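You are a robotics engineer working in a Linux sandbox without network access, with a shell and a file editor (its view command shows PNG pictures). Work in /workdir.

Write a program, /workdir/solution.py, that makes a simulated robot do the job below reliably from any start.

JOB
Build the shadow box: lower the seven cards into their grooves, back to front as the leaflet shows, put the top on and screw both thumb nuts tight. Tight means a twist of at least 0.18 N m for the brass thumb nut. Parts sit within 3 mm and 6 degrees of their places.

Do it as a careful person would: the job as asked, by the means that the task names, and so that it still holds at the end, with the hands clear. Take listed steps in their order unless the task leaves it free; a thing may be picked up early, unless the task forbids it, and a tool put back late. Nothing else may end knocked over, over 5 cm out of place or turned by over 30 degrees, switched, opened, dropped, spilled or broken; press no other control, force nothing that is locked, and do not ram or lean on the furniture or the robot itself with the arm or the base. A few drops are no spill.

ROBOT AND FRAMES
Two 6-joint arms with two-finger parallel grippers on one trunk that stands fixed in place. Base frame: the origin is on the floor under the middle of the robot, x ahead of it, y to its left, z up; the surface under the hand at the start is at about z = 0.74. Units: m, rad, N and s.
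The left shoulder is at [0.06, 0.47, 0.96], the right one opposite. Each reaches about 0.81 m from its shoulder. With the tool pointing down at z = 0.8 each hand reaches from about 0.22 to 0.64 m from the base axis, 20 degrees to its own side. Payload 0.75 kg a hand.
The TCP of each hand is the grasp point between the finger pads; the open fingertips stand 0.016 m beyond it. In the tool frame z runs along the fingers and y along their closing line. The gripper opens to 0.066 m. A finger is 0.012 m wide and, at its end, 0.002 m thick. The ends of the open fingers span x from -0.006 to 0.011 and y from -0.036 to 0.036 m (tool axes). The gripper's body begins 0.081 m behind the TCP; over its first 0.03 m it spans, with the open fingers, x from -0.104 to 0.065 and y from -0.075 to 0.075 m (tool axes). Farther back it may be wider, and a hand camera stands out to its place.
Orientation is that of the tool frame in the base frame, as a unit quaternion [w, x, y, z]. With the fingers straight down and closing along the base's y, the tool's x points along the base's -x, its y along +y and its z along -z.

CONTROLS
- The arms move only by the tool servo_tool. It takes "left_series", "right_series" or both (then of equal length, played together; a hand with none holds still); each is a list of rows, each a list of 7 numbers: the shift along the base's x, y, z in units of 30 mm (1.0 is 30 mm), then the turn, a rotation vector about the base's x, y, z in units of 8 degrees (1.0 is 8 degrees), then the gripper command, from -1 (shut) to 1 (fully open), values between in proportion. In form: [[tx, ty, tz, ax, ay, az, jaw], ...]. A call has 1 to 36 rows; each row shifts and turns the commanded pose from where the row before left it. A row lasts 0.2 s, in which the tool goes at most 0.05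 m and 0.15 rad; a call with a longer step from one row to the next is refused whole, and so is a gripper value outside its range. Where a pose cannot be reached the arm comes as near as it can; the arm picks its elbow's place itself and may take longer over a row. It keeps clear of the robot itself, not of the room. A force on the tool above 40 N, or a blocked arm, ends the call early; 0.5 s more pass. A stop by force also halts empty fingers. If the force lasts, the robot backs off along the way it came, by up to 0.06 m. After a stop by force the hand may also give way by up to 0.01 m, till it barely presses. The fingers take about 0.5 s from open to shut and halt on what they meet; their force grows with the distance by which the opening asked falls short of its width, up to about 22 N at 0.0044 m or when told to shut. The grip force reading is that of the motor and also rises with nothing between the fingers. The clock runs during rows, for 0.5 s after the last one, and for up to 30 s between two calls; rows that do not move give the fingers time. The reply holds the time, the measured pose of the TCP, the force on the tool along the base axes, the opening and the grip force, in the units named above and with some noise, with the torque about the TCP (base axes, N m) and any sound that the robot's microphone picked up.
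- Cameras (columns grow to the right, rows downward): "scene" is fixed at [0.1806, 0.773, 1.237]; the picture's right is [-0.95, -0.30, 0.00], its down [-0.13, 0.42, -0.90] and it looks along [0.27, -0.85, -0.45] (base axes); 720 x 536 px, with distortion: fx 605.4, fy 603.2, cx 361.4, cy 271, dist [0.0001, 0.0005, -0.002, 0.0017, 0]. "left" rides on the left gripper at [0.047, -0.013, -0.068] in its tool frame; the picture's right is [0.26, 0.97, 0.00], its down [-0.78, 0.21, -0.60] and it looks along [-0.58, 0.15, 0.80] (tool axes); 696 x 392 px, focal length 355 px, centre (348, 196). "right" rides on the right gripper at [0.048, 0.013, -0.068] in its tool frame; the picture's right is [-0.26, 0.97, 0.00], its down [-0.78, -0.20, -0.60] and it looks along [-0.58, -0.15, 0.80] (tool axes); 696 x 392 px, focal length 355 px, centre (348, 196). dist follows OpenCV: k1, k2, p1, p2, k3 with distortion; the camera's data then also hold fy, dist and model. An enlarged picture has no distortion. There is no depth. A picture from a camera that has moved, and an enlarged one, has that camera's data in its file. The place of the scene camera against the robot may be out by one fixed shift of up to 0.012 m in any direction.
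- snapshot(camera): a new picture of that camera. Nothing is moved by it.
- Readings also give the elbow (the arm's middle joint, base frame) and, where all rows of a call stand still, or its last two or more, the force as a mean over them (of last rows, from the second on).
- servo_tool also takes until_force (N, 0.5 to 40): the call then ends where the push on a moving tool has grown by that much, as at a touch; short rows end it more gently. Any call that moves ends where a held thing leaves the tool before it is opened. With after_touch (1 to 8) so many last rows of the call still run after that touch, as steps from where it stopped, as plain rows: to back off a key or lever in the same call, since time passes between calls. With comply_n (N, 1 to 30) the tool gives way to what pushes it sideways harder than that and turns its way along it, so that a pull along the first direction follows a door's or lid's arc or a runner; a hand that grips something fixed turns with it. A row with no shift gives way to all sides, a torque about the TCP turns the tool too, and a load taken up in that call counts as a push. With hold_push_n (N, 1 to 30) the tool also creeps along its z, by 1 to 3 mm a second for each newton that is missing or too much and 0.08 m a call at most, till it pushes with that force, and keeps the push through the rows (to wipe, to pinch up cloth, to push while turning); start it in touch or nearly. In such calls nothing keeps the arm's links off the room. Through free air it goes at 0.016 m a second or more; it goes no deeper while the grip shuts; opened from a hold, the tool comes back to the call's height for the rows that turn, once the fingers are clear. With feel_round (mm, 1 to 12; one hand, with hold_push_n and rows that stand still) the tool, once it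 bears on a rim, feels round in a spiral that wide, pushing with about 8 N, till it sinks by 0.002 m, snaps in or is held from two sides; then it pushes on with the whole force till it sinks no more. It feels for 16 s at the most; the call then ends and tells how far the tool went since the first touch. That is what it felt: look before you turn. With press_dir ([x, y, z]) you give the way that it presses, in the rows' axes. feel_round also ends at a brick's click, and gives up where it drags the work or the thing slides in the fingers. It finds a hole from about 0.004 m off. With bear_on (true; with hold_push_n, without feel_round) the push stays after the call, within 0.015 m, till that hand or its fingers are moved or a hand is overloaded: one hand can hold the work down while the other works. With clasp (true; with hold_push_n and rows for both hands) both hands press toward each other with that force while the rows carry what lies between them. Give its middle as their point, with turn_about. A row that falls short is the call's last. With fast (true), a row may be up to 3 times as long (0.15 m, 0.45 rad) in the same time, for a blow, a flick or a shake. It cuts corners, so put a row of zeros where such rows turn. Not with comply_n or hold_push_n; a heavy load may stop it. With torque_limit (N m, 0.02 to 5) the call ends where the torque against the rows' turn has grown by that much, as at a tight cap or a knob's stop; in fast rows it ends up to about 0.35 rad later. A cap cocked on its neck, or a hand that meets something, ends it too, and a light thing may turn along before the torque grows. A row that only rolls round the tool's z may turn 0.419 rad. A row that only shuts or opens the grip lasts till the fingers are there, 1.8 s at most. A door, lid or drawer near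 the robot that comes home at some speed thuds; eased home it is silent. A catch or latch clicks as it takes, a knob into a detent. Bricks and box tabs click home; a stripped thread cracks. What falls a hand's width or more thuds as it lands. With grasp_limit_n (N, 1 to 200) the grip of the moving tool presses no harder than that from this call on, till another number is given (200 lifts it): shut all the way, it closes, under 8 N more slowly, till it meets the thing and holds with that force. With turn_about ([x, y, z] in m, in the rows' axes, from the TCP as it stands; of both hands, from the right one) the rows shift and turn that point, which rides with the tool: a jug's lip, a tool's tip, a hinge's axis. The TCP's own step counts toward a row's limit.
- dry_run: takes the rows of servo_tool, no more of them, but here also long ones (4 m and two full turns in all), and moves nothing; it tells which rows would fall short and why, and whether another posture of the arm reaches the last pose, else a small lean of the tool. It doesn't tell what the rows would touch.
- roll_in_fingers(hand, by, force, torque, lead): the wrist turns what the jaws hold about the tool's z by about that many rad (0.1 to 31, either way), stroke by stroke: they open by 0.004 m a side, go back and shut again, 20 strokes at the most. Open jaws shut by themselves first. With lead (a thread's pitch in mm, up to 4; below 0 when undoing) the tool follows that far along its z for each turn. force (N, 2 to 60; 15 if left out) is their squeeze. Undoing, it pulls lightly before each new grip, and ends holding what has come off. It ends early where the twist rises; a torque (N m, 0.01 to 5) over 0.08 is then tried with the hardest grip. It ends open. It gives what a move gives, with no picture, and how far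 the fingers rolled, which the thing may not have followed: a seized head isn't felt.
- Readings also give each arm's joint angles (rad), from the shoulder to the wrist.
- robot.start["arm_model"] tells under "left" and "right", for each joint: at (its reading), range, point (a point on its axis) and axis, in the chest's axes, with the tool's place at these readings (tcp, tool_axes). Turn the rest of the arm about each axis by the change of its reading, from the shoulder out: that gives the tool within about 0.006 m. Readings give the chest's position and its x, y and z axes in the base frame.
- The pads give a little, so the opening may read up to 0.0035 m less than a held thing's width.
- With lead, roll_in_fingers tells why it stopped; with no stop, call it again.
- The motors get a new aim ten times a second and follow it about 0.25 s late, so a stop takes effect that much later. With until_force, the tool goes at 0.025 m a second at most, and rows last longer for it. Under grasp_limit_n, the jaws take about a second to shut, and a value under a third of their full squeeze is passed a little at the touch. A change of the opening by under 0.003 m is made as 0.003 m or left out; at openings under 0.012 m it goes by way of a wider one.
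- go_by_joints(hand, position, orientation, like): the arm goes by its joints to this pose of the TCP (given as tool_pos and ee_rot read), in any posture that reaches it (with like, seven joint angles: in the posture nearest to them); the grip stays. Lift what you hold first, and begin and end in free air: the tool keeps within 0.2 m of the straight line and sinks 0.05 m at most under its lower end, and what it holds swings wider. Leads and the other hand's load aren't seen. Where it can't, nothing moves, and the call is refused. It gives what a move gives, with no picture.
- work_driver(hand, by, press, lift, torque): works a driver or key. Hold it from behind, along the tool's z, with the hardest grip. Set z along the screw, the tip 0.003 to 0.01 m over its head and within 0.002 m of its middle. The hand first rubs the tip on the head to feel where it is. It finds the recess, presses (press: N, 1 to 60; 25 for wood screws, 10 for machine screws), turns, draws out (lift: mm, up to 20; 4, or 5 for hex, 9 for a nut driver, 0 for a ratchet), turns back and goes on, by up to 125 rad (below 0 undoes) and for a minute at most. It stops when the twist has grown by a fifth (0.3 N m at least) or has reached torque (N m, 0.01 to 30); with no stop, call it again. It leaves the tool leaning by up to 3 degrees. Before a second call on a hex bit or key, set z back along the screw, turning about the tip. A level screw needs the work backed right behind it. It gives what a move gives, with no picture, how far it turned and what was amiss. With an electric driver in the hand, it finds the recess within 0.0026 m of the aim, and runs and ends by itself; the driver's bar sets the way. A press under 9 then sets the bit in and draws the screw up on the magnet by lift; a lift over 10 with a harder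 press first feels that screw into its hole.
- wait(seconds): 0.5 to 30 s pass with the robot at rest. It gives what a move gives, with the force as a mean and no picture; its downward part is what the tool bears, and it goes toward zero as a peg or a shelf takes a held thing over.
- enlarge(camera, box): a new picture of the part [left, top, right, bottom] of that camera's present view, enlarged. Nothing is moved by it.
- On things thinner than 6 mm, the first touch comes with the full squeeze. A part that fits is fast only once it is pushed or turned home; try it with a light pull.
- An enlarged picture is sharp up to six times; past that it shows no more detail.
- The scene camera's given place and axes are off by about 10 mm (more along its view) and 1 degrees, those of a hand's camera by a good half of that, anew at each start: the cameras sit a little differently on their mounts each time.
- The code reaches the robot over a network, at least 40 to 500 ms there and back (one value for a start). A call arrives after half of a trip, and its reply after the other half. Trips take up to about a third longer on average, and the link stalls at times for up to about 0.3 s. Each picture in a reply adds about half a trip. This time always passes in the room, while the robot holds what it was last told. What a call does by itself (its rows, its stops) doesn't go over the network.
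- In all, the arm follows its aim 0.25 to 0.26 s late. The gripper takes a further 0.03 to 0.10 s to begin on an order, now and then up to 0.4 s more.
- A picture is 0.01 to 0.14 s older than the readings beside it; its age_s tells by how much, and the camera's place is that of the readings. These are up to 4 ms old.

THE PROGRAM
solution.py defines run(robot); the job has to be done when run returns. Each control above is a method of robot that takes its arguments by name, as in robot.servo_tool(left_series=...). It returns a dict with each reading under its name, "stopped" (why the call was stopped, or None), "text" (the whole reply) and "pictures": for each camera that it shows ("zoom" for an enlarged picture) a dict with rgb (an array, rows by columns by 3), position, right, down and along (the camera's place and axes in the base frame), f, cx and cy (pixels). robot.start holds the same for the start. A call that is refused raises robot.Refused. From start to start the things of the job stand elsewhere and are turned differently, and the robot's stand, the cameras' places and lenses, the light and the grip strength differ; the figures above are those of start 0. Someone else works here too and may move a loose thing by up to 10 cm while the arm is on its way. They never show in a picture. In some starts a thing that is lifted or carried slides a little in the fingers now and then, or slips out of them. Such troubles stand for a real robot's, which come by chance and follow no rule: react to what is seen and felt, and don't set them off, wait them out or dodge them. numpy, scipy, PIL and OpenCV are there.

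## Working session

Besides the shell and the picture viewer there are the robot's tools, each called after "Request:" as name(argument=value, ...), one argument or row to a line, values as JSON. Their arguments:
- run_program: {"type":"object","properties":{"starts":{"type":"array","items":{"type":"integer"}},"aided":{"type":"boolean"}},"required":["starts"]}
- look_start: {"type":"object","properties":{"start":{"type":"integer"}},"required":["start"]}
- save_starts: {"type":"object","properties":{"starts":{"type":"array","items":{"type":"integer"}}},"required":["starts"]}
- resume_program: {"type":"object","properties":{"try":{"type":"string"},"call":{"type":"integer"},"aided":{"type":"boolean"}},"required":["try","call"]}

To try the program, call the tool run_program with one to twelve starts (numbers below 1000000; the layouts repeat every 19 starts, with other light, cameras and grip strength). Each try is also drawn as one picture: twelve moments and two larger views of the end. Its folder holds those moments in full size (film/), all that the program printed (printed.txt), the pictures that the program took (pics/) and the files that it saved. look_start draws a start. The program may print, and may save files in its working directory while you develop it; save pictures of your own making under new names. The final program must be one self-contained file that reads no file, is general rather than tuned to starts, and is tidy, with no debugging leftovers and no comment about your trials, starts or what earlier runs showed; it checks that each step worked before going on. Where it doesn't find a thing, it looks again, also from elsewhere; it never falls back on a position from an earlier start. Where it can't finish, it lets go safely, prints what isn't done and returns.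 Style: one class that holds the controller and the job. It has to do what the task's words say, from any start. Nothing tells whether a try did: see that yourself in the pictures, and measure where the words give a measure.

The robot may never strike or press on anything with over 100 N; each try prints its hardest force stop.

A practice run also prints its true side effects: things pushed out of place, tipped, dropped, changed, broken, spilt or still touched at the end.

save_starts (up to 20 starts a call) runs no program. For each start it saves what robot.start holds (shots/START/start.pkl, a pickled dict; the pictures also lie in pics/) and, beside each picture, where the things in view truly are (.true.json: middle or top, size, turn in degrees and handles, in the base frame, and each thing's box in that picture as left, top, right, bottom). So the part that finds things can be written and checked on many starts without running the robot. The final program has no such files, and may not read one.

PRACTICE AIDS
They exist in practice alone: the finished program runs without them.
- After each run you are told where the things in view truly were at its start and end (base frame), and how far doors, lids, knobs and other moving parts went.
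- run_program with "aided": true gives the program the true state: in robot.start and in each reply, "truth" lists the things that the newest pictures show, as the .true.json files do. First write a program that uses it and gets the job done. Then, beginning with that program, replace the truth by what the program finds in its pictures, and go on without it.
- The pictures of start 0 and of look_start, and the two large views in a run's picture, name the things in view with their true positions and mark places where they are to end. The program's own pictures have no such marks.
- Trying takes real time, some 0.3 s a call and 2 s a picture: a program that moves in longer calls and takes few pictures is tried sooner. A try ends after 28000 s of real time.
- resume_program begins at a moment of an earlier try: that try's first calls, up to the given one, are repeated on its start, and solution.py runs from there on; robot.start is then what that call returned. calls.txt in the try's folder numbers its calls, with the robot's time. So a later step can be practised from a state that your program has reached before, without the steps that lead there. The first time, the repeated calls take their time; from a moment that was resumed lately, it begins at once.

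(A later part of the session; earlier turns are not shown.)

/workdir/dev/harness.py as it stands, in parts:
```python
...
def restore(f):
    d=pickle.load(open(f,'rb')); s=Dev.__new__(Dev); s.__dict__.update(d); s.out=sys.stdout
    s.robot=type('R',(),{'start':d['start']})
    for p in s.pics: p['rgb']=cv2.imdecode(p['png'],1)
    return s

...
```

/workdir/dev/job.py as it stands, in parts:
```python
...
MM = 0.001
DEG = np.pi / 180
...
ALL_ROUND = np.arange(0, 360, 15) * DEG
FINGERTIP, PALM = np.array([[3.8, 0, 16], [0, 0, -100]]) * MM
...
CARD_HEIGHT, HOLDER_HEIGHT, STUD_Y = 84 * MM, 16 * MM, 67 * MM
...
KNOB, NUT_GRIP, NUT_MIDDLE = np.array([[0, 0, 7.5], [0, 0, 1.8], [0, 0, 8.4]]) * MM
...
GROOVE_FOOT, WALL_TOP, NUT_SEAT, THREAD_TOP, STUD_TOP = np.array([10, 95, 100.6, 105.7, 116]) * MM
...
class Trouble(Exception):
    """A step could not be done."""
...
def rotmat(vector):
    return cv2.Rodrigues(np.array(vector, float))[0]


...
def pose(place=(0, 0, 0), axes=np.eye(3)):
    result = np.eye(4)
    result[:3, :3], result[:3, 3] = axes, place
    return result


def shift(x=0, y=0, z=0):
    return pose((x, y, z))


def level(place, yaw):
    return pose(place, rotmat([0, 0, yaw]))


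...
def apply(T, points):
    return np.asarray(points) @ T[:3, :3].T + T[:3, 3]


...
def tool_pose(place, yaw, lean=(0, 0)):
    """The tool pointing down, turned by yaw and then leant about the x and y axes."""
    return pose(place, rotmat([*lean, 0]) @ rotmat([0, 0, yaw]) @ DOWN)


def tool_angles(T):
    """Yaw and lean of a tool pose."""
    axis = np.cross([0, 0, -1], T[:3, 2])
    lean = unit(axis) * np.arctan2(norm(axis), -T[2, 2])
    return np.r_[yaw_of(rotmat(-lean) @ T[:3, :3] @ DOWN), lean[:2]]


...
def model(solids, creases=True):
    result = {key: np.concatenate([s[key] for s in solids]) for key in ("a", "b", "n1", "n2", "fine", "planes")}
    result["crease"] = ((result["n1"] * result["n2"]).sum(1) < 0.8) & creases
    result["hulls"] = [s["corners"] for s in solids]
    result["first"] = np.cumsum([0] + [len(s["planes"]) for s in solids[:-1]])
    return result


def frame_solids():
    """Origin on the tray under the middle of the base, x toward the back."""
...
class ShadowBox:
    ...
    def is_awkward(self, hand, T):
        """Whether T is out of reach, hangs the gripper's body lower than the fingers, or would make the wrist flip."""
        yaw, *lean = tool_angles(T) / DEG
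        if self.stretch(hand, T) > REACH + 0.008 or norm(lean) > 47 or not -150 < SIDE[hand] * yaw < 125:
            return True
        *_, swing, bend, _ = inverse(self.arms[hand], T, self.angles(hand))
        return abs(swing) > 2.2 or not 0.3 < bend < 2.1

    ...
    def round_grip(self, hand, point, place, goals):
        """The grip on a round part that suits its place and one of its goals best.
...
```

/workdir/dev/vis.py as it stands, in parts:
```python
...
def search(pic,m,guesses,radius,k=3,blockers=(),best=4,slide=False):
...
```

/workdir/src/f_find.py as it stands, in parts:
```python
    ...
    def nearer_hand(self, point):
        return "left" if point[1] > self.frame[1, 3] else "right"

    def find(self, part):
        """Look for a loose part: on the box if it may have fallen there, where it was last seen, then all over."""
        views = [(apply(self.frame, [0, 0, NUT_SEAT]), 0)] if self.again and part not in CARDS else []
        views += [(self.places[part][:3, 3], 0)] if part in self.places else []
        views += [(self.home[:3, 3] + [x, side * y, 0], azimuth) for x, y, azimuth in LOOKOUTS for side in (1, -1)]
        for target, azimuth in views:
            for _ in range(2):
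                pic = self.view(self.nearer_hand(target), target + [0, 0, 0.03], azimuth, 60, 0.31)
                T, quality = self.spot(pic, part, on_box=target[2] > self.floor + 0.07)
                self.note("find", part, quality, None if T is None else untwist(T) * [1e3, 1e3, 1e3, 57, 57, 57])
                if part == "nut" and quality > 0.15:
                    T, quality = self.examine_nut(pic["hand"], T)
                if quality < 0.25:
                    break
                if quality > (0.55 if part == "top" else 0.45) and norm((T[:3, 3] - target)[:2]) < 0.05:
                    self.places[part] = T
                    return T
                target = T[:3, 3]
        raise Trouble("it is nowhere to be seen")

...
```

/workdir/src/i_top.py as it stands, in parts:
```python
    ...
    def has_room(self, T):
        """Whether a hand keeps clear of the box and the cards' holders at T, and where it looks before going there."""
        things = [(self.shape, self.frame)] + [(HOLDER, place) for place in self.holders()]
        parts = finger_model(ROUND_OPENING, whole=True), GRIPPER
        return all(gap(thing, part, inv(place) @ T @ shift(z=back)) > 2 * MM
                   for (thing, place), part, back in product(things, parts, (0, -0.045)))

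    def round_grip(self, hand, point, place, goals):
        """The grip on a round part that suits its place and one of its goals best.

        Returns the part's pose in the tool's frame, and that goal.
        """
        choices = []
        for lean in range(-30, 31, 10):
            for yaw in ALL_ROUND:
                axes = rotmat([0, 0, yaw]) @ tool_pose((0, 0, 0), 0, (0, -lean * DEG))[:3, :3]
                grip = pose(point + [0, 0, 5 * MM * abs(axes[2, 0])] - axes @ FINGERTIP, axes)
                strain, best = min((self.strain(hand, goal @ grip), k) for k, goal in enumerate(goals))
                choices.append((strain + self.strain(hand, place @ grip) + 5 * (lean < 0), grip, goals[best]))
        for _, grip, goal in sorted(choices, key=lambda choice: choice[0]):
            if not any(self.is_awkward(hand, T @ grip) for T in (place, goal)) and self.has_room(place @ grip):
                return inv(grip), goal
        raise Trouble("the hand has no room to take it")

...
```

```bash
cd /workdir && cat src/j_nuts.py src/k_job.py; cat dev/devflip2.py; cat dev/harness.py
```

```text
    # The nuts

    def measure_nut(self, pic, guess):
        """The pose in the tool's frame of the nut that is near the fingers."""
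        eye = self.eyes[pic["hand"]]
        slips = [pivot(NUT_MIDDLE, tip * DEG * guess[1, :3]) for tip in range(-30, 31, 5)]
        spread = [0.01, 0.01, 0.01, 0.06, 0.06, 0.001]
        T, quality = fit_held(pic, NUT, inv(eye) @ guess, slips, 0.1 * pic["f"], spread, slide=True)
        if quality < 0.55:
            self.note("nut", quality)
            raise Trouble("the nut is not at the fingers")
        self.note("nut", quality, untwist(inv(guess) @ eye @ T) * [1e3, 1e3, 1e3, 57, 57, 57], (eye @ T)[:3, 3] / MM,
                  "in frame", (inv(self.frame) @ self.camera(pic) @ T)[:3, 3] / MM)
        return eye @ T

    def measure_nut_and_stud(self, hand, guess, side):
        """Measure the nut, and that side's stud under it, in one picture by that hand."""
        pic = self.look(hand)
        nut = self.measure_nut(pic, guess)
        camera = self.camera(pic)
        back = inv(camera)
        spread, blockers = [0.005] * 3 + [0.01] * 3, [(NUT, back @ self.tool(hand) @ nut)]
        T, quality, _ = fit(pic, self.shape, [back @ self.frame], 0.08 * pic["f"], spread, blockers, slide=True)
        self.note("box", quality, None if T is None else untwist(inv(self.frame) @ inv(back) @ T) * [1e3, 1e3, 1e3, 57, 57, 57])
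        if quality > 0.4:
            # From so near only a part of the box shows, which tells little of its distance and its tilt.
            stud = np.array([0, SIDE[side] * STUD_Y, THREAD_TOP])
            known, seen = apply(back @ self.frame, stud), apply(T, stud)
            seen *= 0.3 + 0.7 * norm(known) / norm(seen)
            self.frame = level(apply(camera, seen), yaw_of(camera @ T)) @ pose(-stud)
        return nut

    def nut_is_on(self, hand, side):
        """Whether the other hand sees a nut sit on the thread of that side's stud."""
        seat = shift(0, SIDE[side] * STUD_Y, THREAD_TOP)
        pic = self.see_with_frame(hand, [(NUT, self.frame @ seat)])
        expected = inv(self.camera(pic)) @ self.frame @ seat
        _, quality, _ = refine(pic, NUT, expected, [0.002] * 3 + [0.03, 0.03, 0.001], reaches=(4, 3, 2))
        self.note("nut on", quality)
        if quality < 0.5:
            return False
        heights = NUT_SEAT / MM + 4, THREAD_TOP / MM + 13
        self.join([with_edges(cone(0, SIDE[side] * STUD_Y / MM, heights, (12.85, 12.85)), 0)])
        return True

    def leaning_grip(self, hand, point, yaws, lean):
        """A tool pose that pinches the point at one of the yaws, leant about its closing line, best sideways; or None."""
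        outward = unit((point - self.arms[hand]["points"][1]) * [1, 1, 0])
        leant = tool_pose((0, 0, 0), 0, (0, -lean * DEG)) @ pose(-FINGERTIP) @ shift(z=2 * MM)
        grips = [level(point, yaw) @ leant for yaw in yaws]
        grips.sort(key=lambda T: self.strain(hand, T) + 10 * (T[:3, 2] @ outward) ** 2)
        return next((T for T in grips if not self.is_awkward(hand, T) and self.has_room(T)), None)

    def tipping_grips(self, hand, nut):
        """The tool poses that take a fallen nut and set it down tipped toward upright, or else with more room round it."""
        middle, yaw = apply(nut, NUT_MIDDLE), np.arctan2(nut[1, 2], nut[0, 2])
        tilt = np.arctan2(norm(nut[:2, 2]), nut[2, 2]) / DEG
        spots = [place + [0, 0, 0.012] for place in self.vacated[:1]] + [middle + [0, 0, 0.006 * (tilt > 150)]]
        leans = (0, 15, -15, 30, -30, 45)
        for turn, spot, lean, way in product((min(15 * round(tilt / 30), 75), 0), spots, leans, (1, -1)):
            if lean + way * turn in leans:
                start = self.leaning_grip(hand, middle, ALL_ROUND if tilt > 150 else [yaw + np.pi * (way < 0)], lean)
                end = None if start is None else self.leaning_grip(hand, spot, ALL_ROUND, lean + way * turn)
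                if end is not None:
                    self.note("tip", lean, lean + way * turn, tool_angles(start) / DEG, tool_angles(end) / DEG)
                    return start, end
        raise Trouble("the hand has no room to set it upright")

    def tip_nut(self, nut):
        """Take a fallen nut by its rim and tip it over: from upside down onto its side, and from there upright."""
        hand = self.nearer_hand(nut[:3, 3])
        start, end = self.tipping_grips(hand, nut)
        self.watch(OTHER[hand])
        self.travel(hand, start @ shift(z=-0.045))
        seen = self.tool(hand) @ self.measure_nut(self.look(hand), inv(self.tool(hand)) @ nut)
        self.grasp(hand, pose(apply(seen - nut, NUT_MIDDLE)) @ start, ROUND_OPENING, 25.4 * MM)
        self.rise(hand, 0.025, pace=0.012)
        self.travel(hand, shift(z=0.03) @ end)
        self.settle(hand, shift(z=0.02) @ end, 2.5 * MM)
        self.move(hand, end, pace=0.006, pressing=True)
        self.release(hand, ROUND_OPENING)

    def find_upright_nut(self):
        for _ in range(5):
            nut = self.find("nut")
            if nut[2, 2] > 0.95:
                return level(nut[:3, 3], 0)
            self.tip_nut(nut)
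        raise Trouble("it does not stay upright")

    def put_nut_on(self, side):
        if self.again and self.nut_is_on("right", side):
            return
        nut = self.find_upright_nut()
        hand, stud = self.nearer_hand(nut[:3, 3]), SIDE[side] * STUD_Y
        self.watch(OTHER[hand])
        ends = [self.frame @ level([0, stud, STUD_TOP + 0.015], turn) for turn in ALL_ROUND]
        held, end = self.round_grip(hand, NUT_GRIP, nut, ends)
        turn = inv(ends[0]) @ end
        self.travel(hand, nut @ inv(held) @ shift(z=-0.045))
        seen = self.tool(hand) @ self.measure_nut(self.look(hand), inv(self.tool(hand)) @ nut)
        nut = level(seen[:3, 3], 0)
        self.grasp(hand, nut @ inv(held), ROUND_OPENING, 25.4 * MM)
        self.vacated.append(nut[:3, 3])
        held = inv(self.tool(hand)) @ nut

        def holding_at(height, aside=(0, 0)):
            return self.frame @ shift(aside[0], stud + aside[1], height) @ turn @ inv(held)

        self.carry(hand, holding_at(STUD_TOP + 0.03))
        for aside in SEARCH:
            self.see_with_frame(hand, [(NUT, self.tool(hand) @ held)])
            self.move(hand, holding_at(STUD_TOP + 0.014), pace=0.012)
            held = self.measure_nut_and_stud(hand, held, side)
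            self.line_up(hand, holding_at(STUD_TOP + 0.004, aside), [held[:3, 3]], 0.8 * MM)
            self.move(hand, holding_at(THREAD_TOP - 0.002, aside), pace=0.006, pressing=True)
            held = self.measure_nut(self.look(hand), held)
            nut = inv(self.frame) @ self.tool(hand) @ held
            self.note("hole", (nut[:3, 3] - [0, stud, 0]) / MM, np.arccos(nut[2, 2]) / DEG)
            if nut[2, 3] < THREAD_TOP + 0.004 and norm(nut[:2, 2]) < 10 * DEG:
                break
            self.rise(hand, 0.015, pace=0.012)
        else:
            raise Trouble("it does not go onto its stud")
        self.release(hand, 0.04)
        if not self.nut_is_on(hand, side):
            raise Trouble("it does not sit on its stud")

    def wrist(self, hand):
        """The last joint's angle, counted the way that tightens."""
        return -SIDE[hand] * self.angles(hand)[5]

    def roll(self, hand, by, rate=0.41, **options):
        """Set the jaws, then turn the last joint alone."""
        count = int(abs(by) / rate) + 1
        return self.play(hand, [np.zeros(6)] + [np.r_[0, 0, 0, self.spindles[hand] * by / count]] * count, **options)

    def find_spindle(self, hand, by):
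        """Learn the axis of the commanded pose, from which the tool sags, by the wobble of a roll in free air."""
        self.spindles[hand] = before = self.reading(hand)[:3, 2]
        turn = rotmat(before * by)
        self.roll(hand, by)
        wobble = np.linalg.lstsq(turn - np.eye(3), self.reading(hand)[:3, 2] - before, rcond=1e-3)[0]
        self.spindles[hand] = unit(before + turn @ wobble)
        self.note("wobble", wobble * 1e3)

    def steady_box(self, hand):
        """Hold the box by the nut on the hand's side, too lightly to undo it."""
        nut = self.frame @ shift(0, SIDE[hand] * STUD_Y, NUT_SEAT + 0.003)
        grip = self.pinch(hand, apply(nut, [0, 0, 0.01]), yaw_of(self.frame), 55 * DEG) @ shift(z=0.004)
        self.jaws[hand] = 0.05
        self.travel(hand, shift(z=0.02) @ grip @ shift(z=-0.03))
        self.move(hand, grip @ shift(z=-0.025))
        seen = self.tool(hand) @ self.measure_nut(self.look(hand), inv(self.tool(hand)) @ nut)
        grip = pose((seen - nut)[:3, 3]) @ grip
        self.move(hand, grip, pace=0.012)
        self.settle(hand, grip, 1.8 * MM)
        if self.grip(hand, 0, grasp_limit_n=12) < 0.02:
            raise Trouble("the other hand missed its hold")

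    def centre_on_nut(self, hand):
        """Bring the fingers round the nut, with the wrist's axis on the stud. Returns the nut's height over its seat."""
        seat = shift(0, SIDE[hand] * STUD_Y, NUT_SEAT)
        for _ in range(5):
            guess = inv(self.tool(hand)) @ self.frame @ seat @ shift(z=0.003)
            nut = self.tool(hand) @ self.measure_nut_and_stud(hand, guess, hand)
            goal = tool_pose(nut[:3, 3] + [0, 0, 0.02], yaw_of(self.frame) + 90 * DEG) @ shift(-0.7 * MM)
            off = apply(inv(goal), self.tool(hand)[:3, 3])
            self.note("off", off / MM)
            if (np.abs(off) < [2 * MM, 3.5 * MM, 1.9 * MM]).all():
                break
            if off[2] < -0.015:
                self.settle(hand, shift(z=0.018) @ goal, 2.5 * MM)
            self.move(hand, goal, pace=0.012)
            self.settle(hand, goal, 1.4 * MM, 3)
        return (inv(self.frame @ seat) @ nut)[2, 3]

    def firm_up(self, hand):
        """Turn the gripped nut on in small steps. Returns the greatest twist that the wrist bore over two of them."""
        twists, most = [0], 0
        while len(twists) < 10 and most < FIRM:
            self.play(hand, [np.r_[0, 0, 0, self.spindles[hand] * 0.04]] + [np.zeros(6)] * 2)
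            if self.state[hand + "_opening"] < 0.021:
                break
            twists.append(-np.dot(self.state[hand + "_wrist_torque"], self.reading(hand)[:3, 2]))
            self.note("twist", twists[-1], self.state[hand + "_opening"], self.wrist(hand), self.state[hand + "_finger_force"])
            most = max(most, np.mean(twists[-2:]))
        return most

    def tighten(self, hand):
        """Screw the nut on the hand's side down, stroke by stroke, while the other hand holds the box."""
        self.steady_box(OTHER[hand])
        for _ in range(4):
            self.jaws[hand] = 0.036
            self.travel(hand, tool_pose(apply(self.frame, [0, SIDE[hand] * STUD_Y, 0.155]), yaw_of(self.frame) - 50 * DEG))
            self.find_spindle(hand, -140 * DEG)
            for _ in range(20):
                height, start = self.centre_on_nut(hand), self.wrist(hand)
                self.note("height", height / MM)
                self.jaws[hand] = 0
                if self.roll(hand, min(3.6, 2.6 - start), 0.41 if height > 1.3 * MM else 0.2, torque_limit=0.12):
                    break
                self.jaws[hand] = 0.036
                self.roll(hand, start - self.wrist(hand))
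            else:
                raise Trouble("the nut does not run down")
            borne = self.firm_up(hand) if height < 3 * MM else 0
            self.release(hand, 0.036)
            if borne > TIGHT:
                break
        else:
            raise Trouble("the nut does not get tight")
        print(f"The {hand} nut is down and bore {borne:.2f} N m.")
        self.grip(OTHER[hand], 0.05, grasp_limit_n=200)
        self.release(OTHER[hand], 0.05)
    # The job

    def let_go(self):
        """Put what the hands hold back where it was taken, and lift them clear."""
        for hand in SIDE:
            if hand in self.taken and not self.is_empty(hand):
                self.rise(hand, 0.03)
                self.travel(hand, shift(z=0.03) @ self.taken[hand], 0.23)
                self.settle(hand, shift(z=0.02) @ self.taken[hand])
                self.move(hand, self.taken[hand], pace=0.008, pressing=True)
            self.grip(hand, min(self.state[hand + "_opening"] + 0.02, OPEN), grasp_limit_n=200)
            self.release(hand, self.jaws[hand])

    def recover(self):
        """Empty the hands and make sure of the frame's place."""
        self.let_go()
        if self.home is not None:
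            try:
                self.see_with_frame("right")
            except Trouble:
                self.seek_frame()

    def attempt(self, name, step, *arguments):
        """Do a step, starting it anew where it goes wrong. Returns whether it is done."""
        for count in range(5):
            self.again = count > 0
            try:
                self.note("STEP", name)
                if self.again:
                    self.recover()
                step(*arguments)
                return True
            except Trouble as trouble:
                self.note("TROUBLE", name, trouble)
                print(f"Trouble with {name}: {trouble}.")
        return False

    def clear_hands(self, holding):
        if holding:
            self.let_go()
        for hand, side in SIDE.items():
            self.park(hand, side * 0.28)

    def build(self):
        steps = [("finding the parts", self.survey), ("drawing the frame near", self.draw_frame_near)]
        steps += [(f"putting the {colour} card in", self.insert_card, colour) for colour in CARDS]
        steps += [("putting the top on", self.put_top_on)]
        steps += [(f"putting the {side} nut on", self.put_nut_on, side) for side in SIDE]
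        steps += [(f"tightening the {side} nut", self.tighten, side) for side in ("right", "left")]
        steps += [("putting the box back", self.put_box_back)]
        while steps and self.attempt(*steps[0]):
            del steps[0]
        self.attempt("clearing the hands", self.clear_hands, bool(steps))
        print("Not done: " + "; ".join(step[0] for step in steps) + "." if steps else "The shadow box is built.")
        self.note("DONE", len(steps))


def run(robot):
    ShadowBox(robot).build()
import sys,os; sys.path.insert(0,'/workdir/dev')
from harness import *
START=int(os.getcwd().split('start')[-1])
PLAN={220:'flip',221:'flip',222:'flip',223:'flip',224:'side',225:'side',226:.0,227:.2,228:.3,229:.05,230:.15,231:.1}
class D(Dev):
    only=None; forcing=False; done=False; what=None
    def patches(s,pic,h,least):
        r=super().patches(pic,h,least)
        return [p for p in r if s.only is None or norm((p-s.only)[:2])<0.035]
    def leaning_grip(s,hand,point,yaws,lean):
        if s.forcing: lean={-30:-33,45:46.9}.get(lean,lean)
        return super().leaning_grip(hand,point,yaws,lean)
    def examine_nut(s,hand,nut):
        s.tag='examine'; r,q=super().examine_nut(hand,nut); s.tag=''
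        if r is None: return r,q
        s.pics[-1]['guess']=nut; s.pics[-1]['result']=r
        t=[t for t in s.state.get('truth') or [] if 'nut' in t['name']]
        t=sorted(t,key=lambda t:norm(np.array(t['centre'])-r[:3,3]))[:1]
        s.say('RESULT',r[:3,2],apply(r,NUT_MIDDLE)/MM,'TRUTH',[(x['centre'],x['tilt'],x['yaw']) for x in t])
        return r,q
    def measure_nut(s,pic,guess):
        if s.forcing: return super().measure_nut(pic,guess@OVERTURNED)@OVERTURNED
        return super().measure_nut(pic,guess)
    def overturn(s,limit):
        for _ in range(5):
            nut=s.find('nut'); s.only=apply(nut,NUT_MIDDLE)
            if nut[2,2]<limit: return
            s.forcing=nut[2,2]>0.7
            try: s.tip_nut(nut@OVERTURNED)
            finally: s.forcing=False
    def put_nut_on(s,side):
        s.what=side; plan=PLAN.get(START)
        if isinstance(plan,str) and not s.done:
            s.done=True; s.say('INDUCED')
            try: s.overturn(-.7 if plan=='flip' else .3)
            finally: s.only=None; s.say('INDUCED END')
        return super().put_nut_on(side)
    def carry(s,hand,goal):
        plan=PLAN.get(START)
        if isinstance(plan,float) and s.what=='left' and not s.done:
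            s.done=True; s.rise(hand,0.025,pace=.012); s.rise(hand,goal[2,3]-s.tool(hand)[2,3],pace=.03)
            path=between(s.tool(hand),goal,.005); s.move(hand,tool_pose(path[int(plan*len(path))][:3,3],0,(.9,0))); s.say('INDUCED')
            s.grip(hand,.045); s.grip(hand,0); s.move(hand,goal)
        return super().carry(hand,goal)
def run(robot):
    s=D(robot)
    try: s.build()
    finally: s.dump()
import sys,pickle,time,traceback,numpy as np
sys.path.insert(0,'/workdir/dev')
import job
from job import *
np.set_printoptions(precision=2,suppress=True,linewidth=200)
class Dev(ShadowBox):
    def __init__(s,robot):
        s.ncall=0; s.pics=[]; s.out=open('log.txt','w'); s.t0=time.time(); s.tag=''; s.moves=[]
        super().__init__(robot)
    def say(s,*a):
        print('%3d %5.1f'%(s.ncall,s.state['time_s']),*a,file=s.out,flush=True)
    def note(s,*a): s.say(*[round(float(x),3) if isinstance(x,(float,np.floating)) else x for x in a])
    def call(s,name,**k):
        r=super().call(name,**k); s.ncall+=1
        if name not in('servo_tool','snapshot','enlarge','wait') or r['stopped']:
            s.say('  ',name,'STOP' if r['stopped'] else '',r['stopped'],[l for l in r['text'].split('\n') if not l.startswith(('left_','right_','chest','time_s','truth','left joints','right joints'))])
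        return r
    def move(s,hand,*goals,**k):
        q0=s.angles(hand); r=super().move(hand,*goals,**k); T=s.tool(hand); g=goals[-1]
        q1=s.angles(hand); qg=inverse(s.arms[hand],g,q1+s.offsets[hand])-s.offsets[hand]
        s.moves.append((hand,q0,qg,q1))
        s.say('  mv',hand,np.round(g[:3,3]*1e3),np.round(tool_angles(g)/DEG),'err',np.round((T[:3,3]-g[:3,3])*1e3,1),'%.1fdeg'%(s.miss(hand,g)[1]/DEG),'st %.3f'%s.stretch(hand,g),'F',s.state[hand+'_contact_force'],'op',s.state[hand+'_opening'])
        return r
    def look(s,hand,*a,**k):
        p=super().look(hand,*a,**k)
        s.pics.append({**{k:p[k] for k in ('f','cx','cy','hand','angles','opening','turned')},'png':cv2.imencode('.png',p['rgb'])[1],'tag':s.tag,'frame':s.frame,'nsol':len(s.solids),'call':s.ncall,'truth':s.state.get('truth'),'both':{h:(s.angles(h),s.state[h+'_opening']) for h in SIDE}})
        return p
    def dump(s,name='log.pkl'):
        d={k:v for k,v in s.__dict__.items() if k not in('robot','out')}
        if name!='log.pkl': d['pics']=[]
        d['start']=s.__dict__.get('start') or s.robot.start
        pickle.dump(d,open(name,'wb')); s.say('DUMP',name)
def restore(f):
    d=pickle.load(open(f,'rb')); s=Dev.__new__(Dev); s.__dict__.update(d); s.out=sys.stdout
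    s.robot=type('R',(),{'start':d['start']})
    for p in s.pics: p['rgb']=cv2.imdecode(p['png'],1)
    return s

def resume(robot,f):
    s=restore(f); s.robot=robot; s.state=robot.start; s.out=open('log.txt','w'); s.pics=[]
    return s
```

```bash
cd /workdir && cat > /tmp/chk.py <<'E'
import sys,glob,re
sys.path.insert(0,'dev')
from harness import *
for run in ('042','045','046'):
    cards=[];nuts=[];tops=[]
    for f in sorted(glob.glob(f'runs/{run}_start*/log.txt')):
        step=None; last=None
        for l in open(f):
            if ' STEP ' in l: step=l.split('STEP')[1]
            if ' mv ' in l: last=l
            m=re.search(r' grip ([\d.e-]+) ([\d.e-]+)',l)
            if m:
                e=re.search(r'err \[(.*?)\]',last).group(1).split(); F=re.search(r'F \[(.*?)\]',last).group(1).split(',')
                row=[float(m.group(1))*1e3,float(m.group(2))]+[float(x) for x in e]+[float(F[2])]
                (cards if 'card' in step else nuts if 'nut' in step else tops if 'top' in step else []).append(row)
    for n,a in(('card',cards),('top',tops),('nut',nuts)):
        a=np.array(a); print(run,n,len(a),'mean',a.mean(0),'min',a.min(0),'max',a.max(0))
s=restore('runs/046_start221/log.pkl')
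for up in (0,.001,.003):
    try: s.round_grip('right',KNOB+[0,0,WALL_TOP+up],s.frame,[s.home]); print(up,'ok')
    except Trouble as t: print(up,t)
E
python3 /tmp/chk.py; grep -h "moved" runs/046_start*/log.txt | grep -v " top " | wc -l; grep -B14 "slipped out" runs/046_start225/log.txt | cut -c1-220 | head -30;  grep -B14 "slipped out" runs/046_start221/log.txt | cut -c1-220 | head -30
```

```text
042 card 84 mean [ 1.08 28.61 -0.14 -0.04 -0.34 -1.12] min [ 1.  20.4 -1.5 -1.4 -4.9 -3.1] max [ 2.  33.9  1.3  1.3  1.1  1.1]
042 top 13 mean [20.77 28.16 -0.12  0.42 -0.16 -1.07] min [20.  21.8 -1.2 -0.6 -1.1 -4.1] max [21.  33.3  0.8  1.3  0.9  0.6]
042 nut 24 mean [23.79 28.7  -0.01  0.01 -0.14 -0.84] min [23.  21.  -0.9 -1.2 -1.3 -2. ] max [25.  33.4  1.3  1.3  1.1  0.7]
045 card 79 mean [ 1.13 30.72 -0.06 -0.    0.08 -1.13] min [ 1.  22.5 -1.4 -1.7 -1.4 -2.7] max [ 2.  33.7  2.4  1.2  7.1  1.7]
045 top 13 mean [20.85 30.98  0.28  0.   -0.15 -1.21] min [20.  22.9 -0.9 -1.  -0.9 -2.2] max [21.  33.5  0.9  1.   0.6  0. ]
045 nut 28 mean [23.71 30.39 -0.15  0.1  -0.02 -0.88] min [23.  22.5 -1.2 -1.  -1.  -2.6] max [25.  33.6  1.1  1.4  1.2  1.1]
046 card 84 mean [ 1.02 30.08 -0.12  0.03 -0.17 -1.12] min [ 1.  21.6 -1.5 -1.  -3.5 -2.9] max [ 2.  33.7  1.5  1.2  1.4  1. ]
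046 top 13 mean [20.92 30.28 -0.42  0.08 -0.13 -0.75] min [20.  22.  -1.2 -0.9 -1.1 -2.5] max [21.  33.5  0.7  1.   1.2  0.6]
046 nut 47 mean [23.98 29.45 -0.19 -0.   -0.26 -0.78] min [23.  21.6 -1.4 -1.1 -1.9 -3.3] max [25.  33.6  1.   1.3  1.2  1.4]
0 the hand has no room to take it
0.001 ok
0.003 ok
186
204 395.4   mv right [413. -13. 910.] [-90.  23.  -0.] err [-0.2  0.7 -2.5] 0.2deg st 0.535 F [0.7, 1.2, -2.3] op 0.014
205 395.4 frame 0.743 [-0.72 -1.84  0.01  0.03 -0.02  0.21]
205 395.4 seat black [0.92 0.95 0.37 0.05 0.   0.  ]
205 395.4 STEP putting the top on
206 399.8   mv left [393. 403. 982.] [-5. -7.  6.] err [-2.1 -2.   0.9] 0.9deg st 0.418 F [2.1, 0.0, -1.2] op 0.0658
207 399.8 find top 0.78 [507.76 404.12 754.97   5.65  -8.81 116.9 ]
208 406.7   mv right [ 348. -149.  953.] [65. 26. -7.] err [2.3 1.6 7. ] 3.2deg st 0.392 F [7.2, 6.9, 2.5] op 0.0658
209 412.0   mv left [507. 398. 830.] [72. 28. -6.] err [-2.1  1.2 -1.9] 2.0deg st 0.461 F [2.1, -0.3, 0.5] op 0.0658
210 412.0 top 0.822 [-2.31 -1.42 -0.91  0.32  0.51 -0.19]
211 414.1   mv left [510. 397. 799.] [72. 27. -6.] err [ 0.4  0.6 -0. ] 0.2deg st 0.461 F [-1.4, 1.0, 0.7] op 0.0416
212 415.8   mv left [510. 397. 779.] [72. 27. -6.] err [-1.  -0.5 -0.4] 0.3deg st 0.460 F [-1.3, -0.1, 0.6] op 0.0416
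213 417.5 grip 0.021 32.7
214 419.4   mv left [509. 397. 804.] [72. 27. -6.] err [-1.4  0.7 -4.5] 0.6deg st 0.459 F [6.6, -2.5, -2.0] op 0.0205
215 421.9    servo_tool STOP stopped in row 6 (left hand): the held thing left the tool; the commanded pose is now the measured one ['stopped in row 6 (left hand): the held thing left the tool; the commanded pose is now 
215 421.9 TROUBLE putting the top on it has slipped out of the fingers
211 385.4   mv left [335. 155. 953.] [-65. -26.  -8.] err [ 1.7  0.4 13.3] 1.5deg st 0.380 F [0.0, -1.0, -0.5] op 0.0655
212 390.2   mv right [ 572. -330.  801.] [-60.  29.  17.] err [-4.5 -1.2 -6.5] 1.8deg st 0.568 F [-1.8, -1.0, -1.1] op 0.0655
213 390.2 nut 0.871 [-0.09 -0.51  2.12  5.3   3.82 -0.1 ] [ 3.6   5.22 57.85] in frame [ 128.14 -307.16    1.84]
214 392.2   mv right [ 560. -310.  785.] [-60.  29.  17.] err [-0.2 -0.7 -2.7] 0.2deg st 0.558 F [15.0, 1.8, -2.9] op 0.0416
215 393.6   mv right [ 560. -310.  785.] [-60.  29.  17.] err [0.3 0.2 0.3] 0.3deg st 0.558 F [11.5, 2.0, -2.0] op 0.0416
216 395.1   mv right [ 560. -310.  765.] [-60.  29.  17.] err [-0.1  0.5  2.2] 0.4deg st 0.559 F [-6.1, -0.8, -0.6] op 0.0416
217 396.5   mv right [ 560. -310.  765.] [-60.  29.  17.] err [ 0.5 -0.1  1.6] 0.2deg st 0.559 F [0.5, -0.4, -0.4] op 0.0416
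218 397.9   mv right [ 560. -310.  765.] [-60.  29.  17.] err [-1.8 -0.1 -1.6] 0.4deg st 0.559 F [0.8, -0.7, -0.5] op 0.0416
219 399.4   mv right [ 560. -310.  765.] [-60.  29.  17.] err [4.6 0.9 2.8] 0.7deg st 0.559 F [-0.2, 0.5, 0.7] op 0.0416
220 400.8   mv right [ 560. -310.  765.] [-60.  29.  17.] err [-1.4  0.5 -1.9] 0.2deg st 0.559 F [9.7, 1.2, -1.8] op 0.0416
221 401.9 grip 0.023 26.1
222 403.7   mv right [ 558. -310.  788.] [-60.  29.  17.] err [-0.9  0.1 -2.8] 0.5deg st 0.557 F [13.9, 1.7, -3.2] op 0.0233
223 406.0    servo_tool STOP stopped in row 5 (right hand): the held thing left the tool; the commanded pose is now the measured one ['stopped in row 5 (right hand): the held thing left the tool; the commanded pose is no
223 406.0 INDUCED END
223 406.0 TROUBLE putting the left nut on it has slipped out of the fingers
```

```bash
cd /workdir && for r in 030 031 032 033 034 035 036 037 038 039 040 041 042 043 044 045 046; do n=$(ls -d runs/${r}_start* 2>/dev/null | wc -l); echo "run $r n=$n: $(cat runs/${r}_start*/printed.txt 2>/dev/null | grep -E 'slipped|not in the fingers' | sed 's/Trouble with putting the //; s/: it.*//' | sort | uniq -c | tr -s ' ' | tr '\n' ';')"; done; grep -B25 -A10 "slipped out" runs/045_start207/log.txt | cut -c1-200 | head -70
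```

```text
run 030 n=1: 
run 031 n=10: 
run 032 n=3: 
run 033 n=4: 
run 034 n=2: 
run 035 n=12: 
run 036 n=1: 
run 037 n=3: 
run 038 n=12: 
run 039 n=12:  1 right nut on; 1 top on;
run 040 n=12:  3 left nut on; 1 right nut on; 3 top on;
run 041 n=12:  1 left nut on; 1 right nut on; 1 top on;
run 042 n=12:  1 top on;
run 043 n=12:  2 left nut on;
run 044 n=4:  1 Trouble with overturn;
run 045 n=12:  6 left nut on; 1 pink card in; 2 top on;
run 046 n=12:  7 left nut on; 1 top on;
 52  87.2   mv left [386. -51. 935.] [ 90. -24.   0.] err [-0.4  1.7 -4.4] 0.5deg st 0.570 F [0.9, -0.4, -1.1] op 0.0011
 52  87.2 off [0.68 2.32 0.7  2.32]
 53  88.4   mv left [386. -51. 935.] [ 90. -24.   0.] err [ 0.9 -0.8  1. ] 0.3deg st 0.570 F [9.0, -12.6, 1.5] op 0.0011
 53  88.4 off [1.01 1.2  1.13 1.2 ]
 54  90.0   mv left [386. -51. 913.] [ 90. -24.   0.] err [-0.6  1.5  0.7] 0.3deg st 0.565 F [-3.2, 5.1, -2.9] op 0.0011
 55  90.0 frame 0.735 [-0.03 -0.    0.17 -0.01 -0.03  0.01]
 55  90.0 yellow 0.919 [ 0.91  1.58 77.02 -0.21 -0.52 -0.16] moved [ 1.13  0.12 -1.51 -0.18 -0.34  0.07]
 55  90.0 corners [ 0.39  0.67 77.25  0.06  0.67 77.68]
 56  92.3   mv left [387. -51. 858.] [ 90. -24.   1.] err [-1.3  2.5  2.7] 0.2deg st 0.555 F [4.7, -5.2, 0.1] op 0.0011
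 58  94.7   mv left [385. -48. 911.] [ 90. -24.   1.] err [-0.4  1.2  1.5] 0.3deg st 0.562 F [-2.4, 3.1, -3.4] op 0.0143
 59  94.7 frame 0.743 [-1.2   1.98 -0.14 -0.01  0.05 -0.34]
 59  94.7 seat yellow [1.   1.   0.35 0.01 0.   0.  ]
 59  94.7 STEP putting the pink card in
 60  97.5   mv left [342. 108. 901.] [ 90. -24.  -0.] err [-0.2 -1.   9.3] 0.6deg st 0.416 F [3.4, -4.3, -1.1] op 0.0661
 61  98.9   mv left [342. 108. 881.] [ 90. -24.  -0.] err [-2.   1.3  1.4] 0.3deg st 0.410 F [1.7, -0.8, 0.3] op 0.0661
 62  98.9 pink 0.707 (array([ 0.06, -2.59, -0.1 ]), array([1.94, 0.03, 0.16]))
 63 100.3   mv left [345. 108. 853.] [ 90. -24.  -0.] err [-1.1 -0.9  0.8] 0.2deg st 0.407 F [-1.7, 1.8, -0.2] op 0.0244
 64 101.7   mv left [345. 108. 833.] [ 90. -24.  -0.] err [ 0.4  1.  -1.6] 0.5deg st 0.403 F [0.4, 0.2, -0.8] op 0.0244
 65 102.8   mv left [345. 108. 833.] [ 90. -24.  -0.] err [ 1.2 -1.2 -0.1] 0.3deg st 0.403 F [4.7, -4.6, -0.1] op 0.0244
 66 104.0   mv left [345. 108. 833.] [ 90. -24.  -0.] err [-0.9  0.8 -1.6] 0.7deg st 0.403 F [0.8, -2.1, -2.3] op 0.0244
 67 105.2   mv left [345. 108. 833.] [ 90. -24.  -0.] err [0.1 0.  0.7] 0.5deg st 0.403 F [-1.4, 0.6, -2.6] op 0.0244
 68 106.2 grip 0.001 33.5
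 69 107.8   mv left [344. 108. 859.] [ 90. -25.  -0.] err [ 0.7 -0.4  0.3] 0.4deg st 0.406 F [3.1, -3.3, -1.2] op 0.0011
 70 109.5   mv left [345. 108. 964.] [ 90. -24.  -0.] err [ 1.4 -1.3 -1.6] 0.2deg st 0.440 F [-3.0, 2.7, -2.5] op 0.0011
 71 111.8    servo_tool STOP stopped in row 7 (left hand): the held thing left the tool; the commanded pose is now the measured one ['stopped in row 7 (left hand): the held thing left the tool; the co
 71 111.8 TROUBLE putting the pink card in it has slipped out of the fingers
 71 111.8 STEP putting the pink card in
 74 115.1   mv left [ 377.  -47. 1004.] [ 90. -24.  -0.] err [ 0.7  0.9 -0.5] 0.2deg st 0.585 F [-8.8, 11.5, -6.5] op 0.0199
 77 118.2   mv right [ 269. -208. 1011.] [64. 26. -6.] err [ 0.4 -0.  -1.1] 0.3deg st 0.343 F [-1.5, -1.1, -2.0] op 0.0661
 78 124.0   mv left [266.  88. 953.] [-65. -26.  -7.] err [-0.   0.5  5.8] 3.1deg st 0.387 F [0.8, -2.8, 0.0] op 0.0658
 79 124.0 frame 0.756 [-0.62 -0.49  1.12 -0.06  0.11  0.08]
 80 124.0 frame 0.771 [ 0.02 -0.01  0.    0.01 -0.    0.  ]
 80 124.0 seat pink [0.38 0.42 0.43 0.43 0.42 0.42]
 81 128.0   mv left [232.  97. 970.] [-5. -7.  6.] err [-0.7  0.7 -0.2] 1.5deg st 0.448 F [0.3, -1.6, -0.9] op 0.0658
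 82 128.0 find pink 0 None
 83 130.3   mv left [336. 233. 969.] [-5. -7.  6.] err [ 1.4 -0.5  2.4] 0.7deg st 0.419 F [0.2, 0.6, -1.4] op 0.0658
```

```bash
cd /workdir && python3 - <<'E'
import re
p='src/i_top.py'; s=open(p).read()
old=s[s.index('        choices = []\n        for lean in range(-30, 31, 10):'):s.index('        raise Trouble("the hand has no room to take it")')]
new='''        choices = []
        for lean, yaw in product(range(-30, 31, 10), ALL_ROUND):
            axes = rotmat([0, 0, yaw]) @ tool_pose((0, 0, 0), 0, (0, -lean * DEG))[:3, :3]
            grip = pose(point + [0, 0, 5 * MM * abs(axes[2, 0])] - axes @ FINGERTIP, axes)
            strain, best = min((self.strain(hand, goal @ grip), k) for k, goal in enumerate(goals))
            choices.append((strain + self.strain(hand, place @ grip) + 5 * (lean < 0), grip, goals[best]))
        for _, deep, goal in sorted(choices, key=lambda choice: choice[0]):
            for grip in (deep, shift(z=3 * MM) @ deep):
                if not any(self.is_awkward(hand, T @ grip) for T in (place, goal)) and self.has_room(place @ grip):
                    return inv(grip), goal
'''
s=s.replace(old,new); open(p,'w').write(s)
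p='src/f_find.py'; s=open(p).read()
s=s.replace('''        for target, azimuth in views:
            for _ in range(2):''','''        for target, azimuth in views:
            for within in (0.05, 0.1):''').replace('norm((T[:3, 3] - target)[:2]) < 0.05:','norm((T[:3, 3] - target)[:2]) < within:')
open(p,'w').write(s)
E
python3 dev/build.py; cat dev/devrun.py; cat dev/final.py; cat > /tmp/chk2.py <<'E'
import sys,glob,re,time
sys.path.insert(0,'dev')
from harness import *
for n in (221,223,226,229):
    s=restore(f'runs/046_start{n}/log.pkl')
    hand = "left" if s.home[1, 3] > 0 else "right"
    t=time.time(); h,_=s.round_grip(hand,KNOB+[0,0,WALL_TOP],s.frame,[s.home]); g=inv(h); print(n,apply(g,FINGERTIP)/MM,tool_angles(g)/DEG,time.time()-t)
    for xy in ((0.02,0.03),(-0.025,-0.04),(0.0,0.04)):
        nut=s.frame@shift(*xy,NUT_SEAT-0.001)
        s.solids=s.solids[:-2] if len(s.solids)>len(frame_solids())+11 else s.solids; s.shape=model(s.solids)
        ends = [s.frame @ level([0, STUD_Y, STUD_TOP + 0.015], turn) for turn in ALL_ROUND]
        t=time.time()
        try: h,_=s.round_grip(s.nearer_hand(nut[:3,3]),NUT_GRIP,nut,ends); g=inv(h); print('  nut',xy,apply(g,FINGERTIP)/MM,tool_angles(g)/DEG,time.time()-t)
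        except Trouble as e: print('  nut',xy,e,time.time()-t)
E
python3 /tmp/chk2.py
```

```text
import sys; sys.path.insert(0,'/workdir/dev')
from harness import *
def run(robot):
    s=Dev(robot)
    try:
        s.build()
    finally: s.dump()
import ast,re,subprocess
subprocess.run(['python3','/workdir/dev/build.py'])
src=open('/workdir/dev/job.py').read(); drop=set()
for n in ast.walk(ast.parse(src)):
    if (isinstance(n,ast.Expr) and isinstance(n.value,ast.Call) and getattr(n.value.func,'attr','')=='note') or (isinstance(n,ast.Assign) and getattr(n.targets[0],'attr','')=='tag') or (isinstance(n,ast.FunctionDef) and n.name=='note'):
        drop|=set(range(n.lineno-1,n.end_lineno))
src='\n'.join(l for i,l in enumerate(src.split('\n')) if i not in drop)
src=re.sub(r'\n{3,}(    (?:def |# |@))',r'\n\n\1',src); src=re.sub(r'\n{4,}','\n\n\n',src)
compile(src,'s','exec'); assert 'note(' not in src and '.tag' not in src
open('/workdir/solution.py','w').write(src); print(len(src.split('\n')),'lines')
221 [ -0.     0.   107.21] [-30.   -10.   -17.32] 0.05550360679626465
  nut (0.02, 0.03) [ 0.   -0.    5.67] [15.    2.59 -9.66] 0.32613587379455566
  nut (-0.025, -0.04) [-0.  -0.   7.3] [-15.    -7.76 -28.98] 0.26509737968444824
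  nut (0.0, 0.04) [0.  0.  4.8] [45.  0.  0.] 0.2889118194580078
223 [ -0.  -0. 108.] [ 15.     7.76 -28.98] 0.03942513465881348
  nut (0.02, 0.03) [ 0.   -0.    6.51] [-75.   -19.32  -5.18] 0.37828803062438965
  nut (-0.025, -0.04) [-0.   0.   7.3] [-30.   -15.   -25.98] 0.258922815322876
  nut (0.0, 0.04) [ 0.   -0.    5.67] [-45.    -7.07  -7.07] 0.28821825981140137
226 [ -0.    0.  105.5] [-15.   0.   0.] 0.04886674880981445
  nut (0.02, 0.03) [0.   0.   6.51] [ 15.     5.18 -19.32] 0.34236836433410645
  nut (-0.025, -0.04) [-0.   0.   4.8] [-15.   0.   0.] 0.25656819343566895
  nut (0.0, 0.04) [0.  0.  4.8] [60. -0.  0.] 0.28369975090026855
229 [  0.  -0. 108.] [-30.   -15.   -25.98] 0.04384016990661621
  nut (0.02, 0.03) [0.   0.   6.51] [ 15.     5.18 -19.32] 0.2790491580963135
  nut (-0.025, -0.04) [-0.   0.   7.3] [  0.   0. -30.] 0.2502737045288086
  nut (0.0, 0.04) [ 0.   -0.    5.67] [-45.    -7.07  -7.07] 0.33982324600219727
```

```bash
cd /workdir && cp dev/devrun.py solution.py
```

```text
(no output)
```

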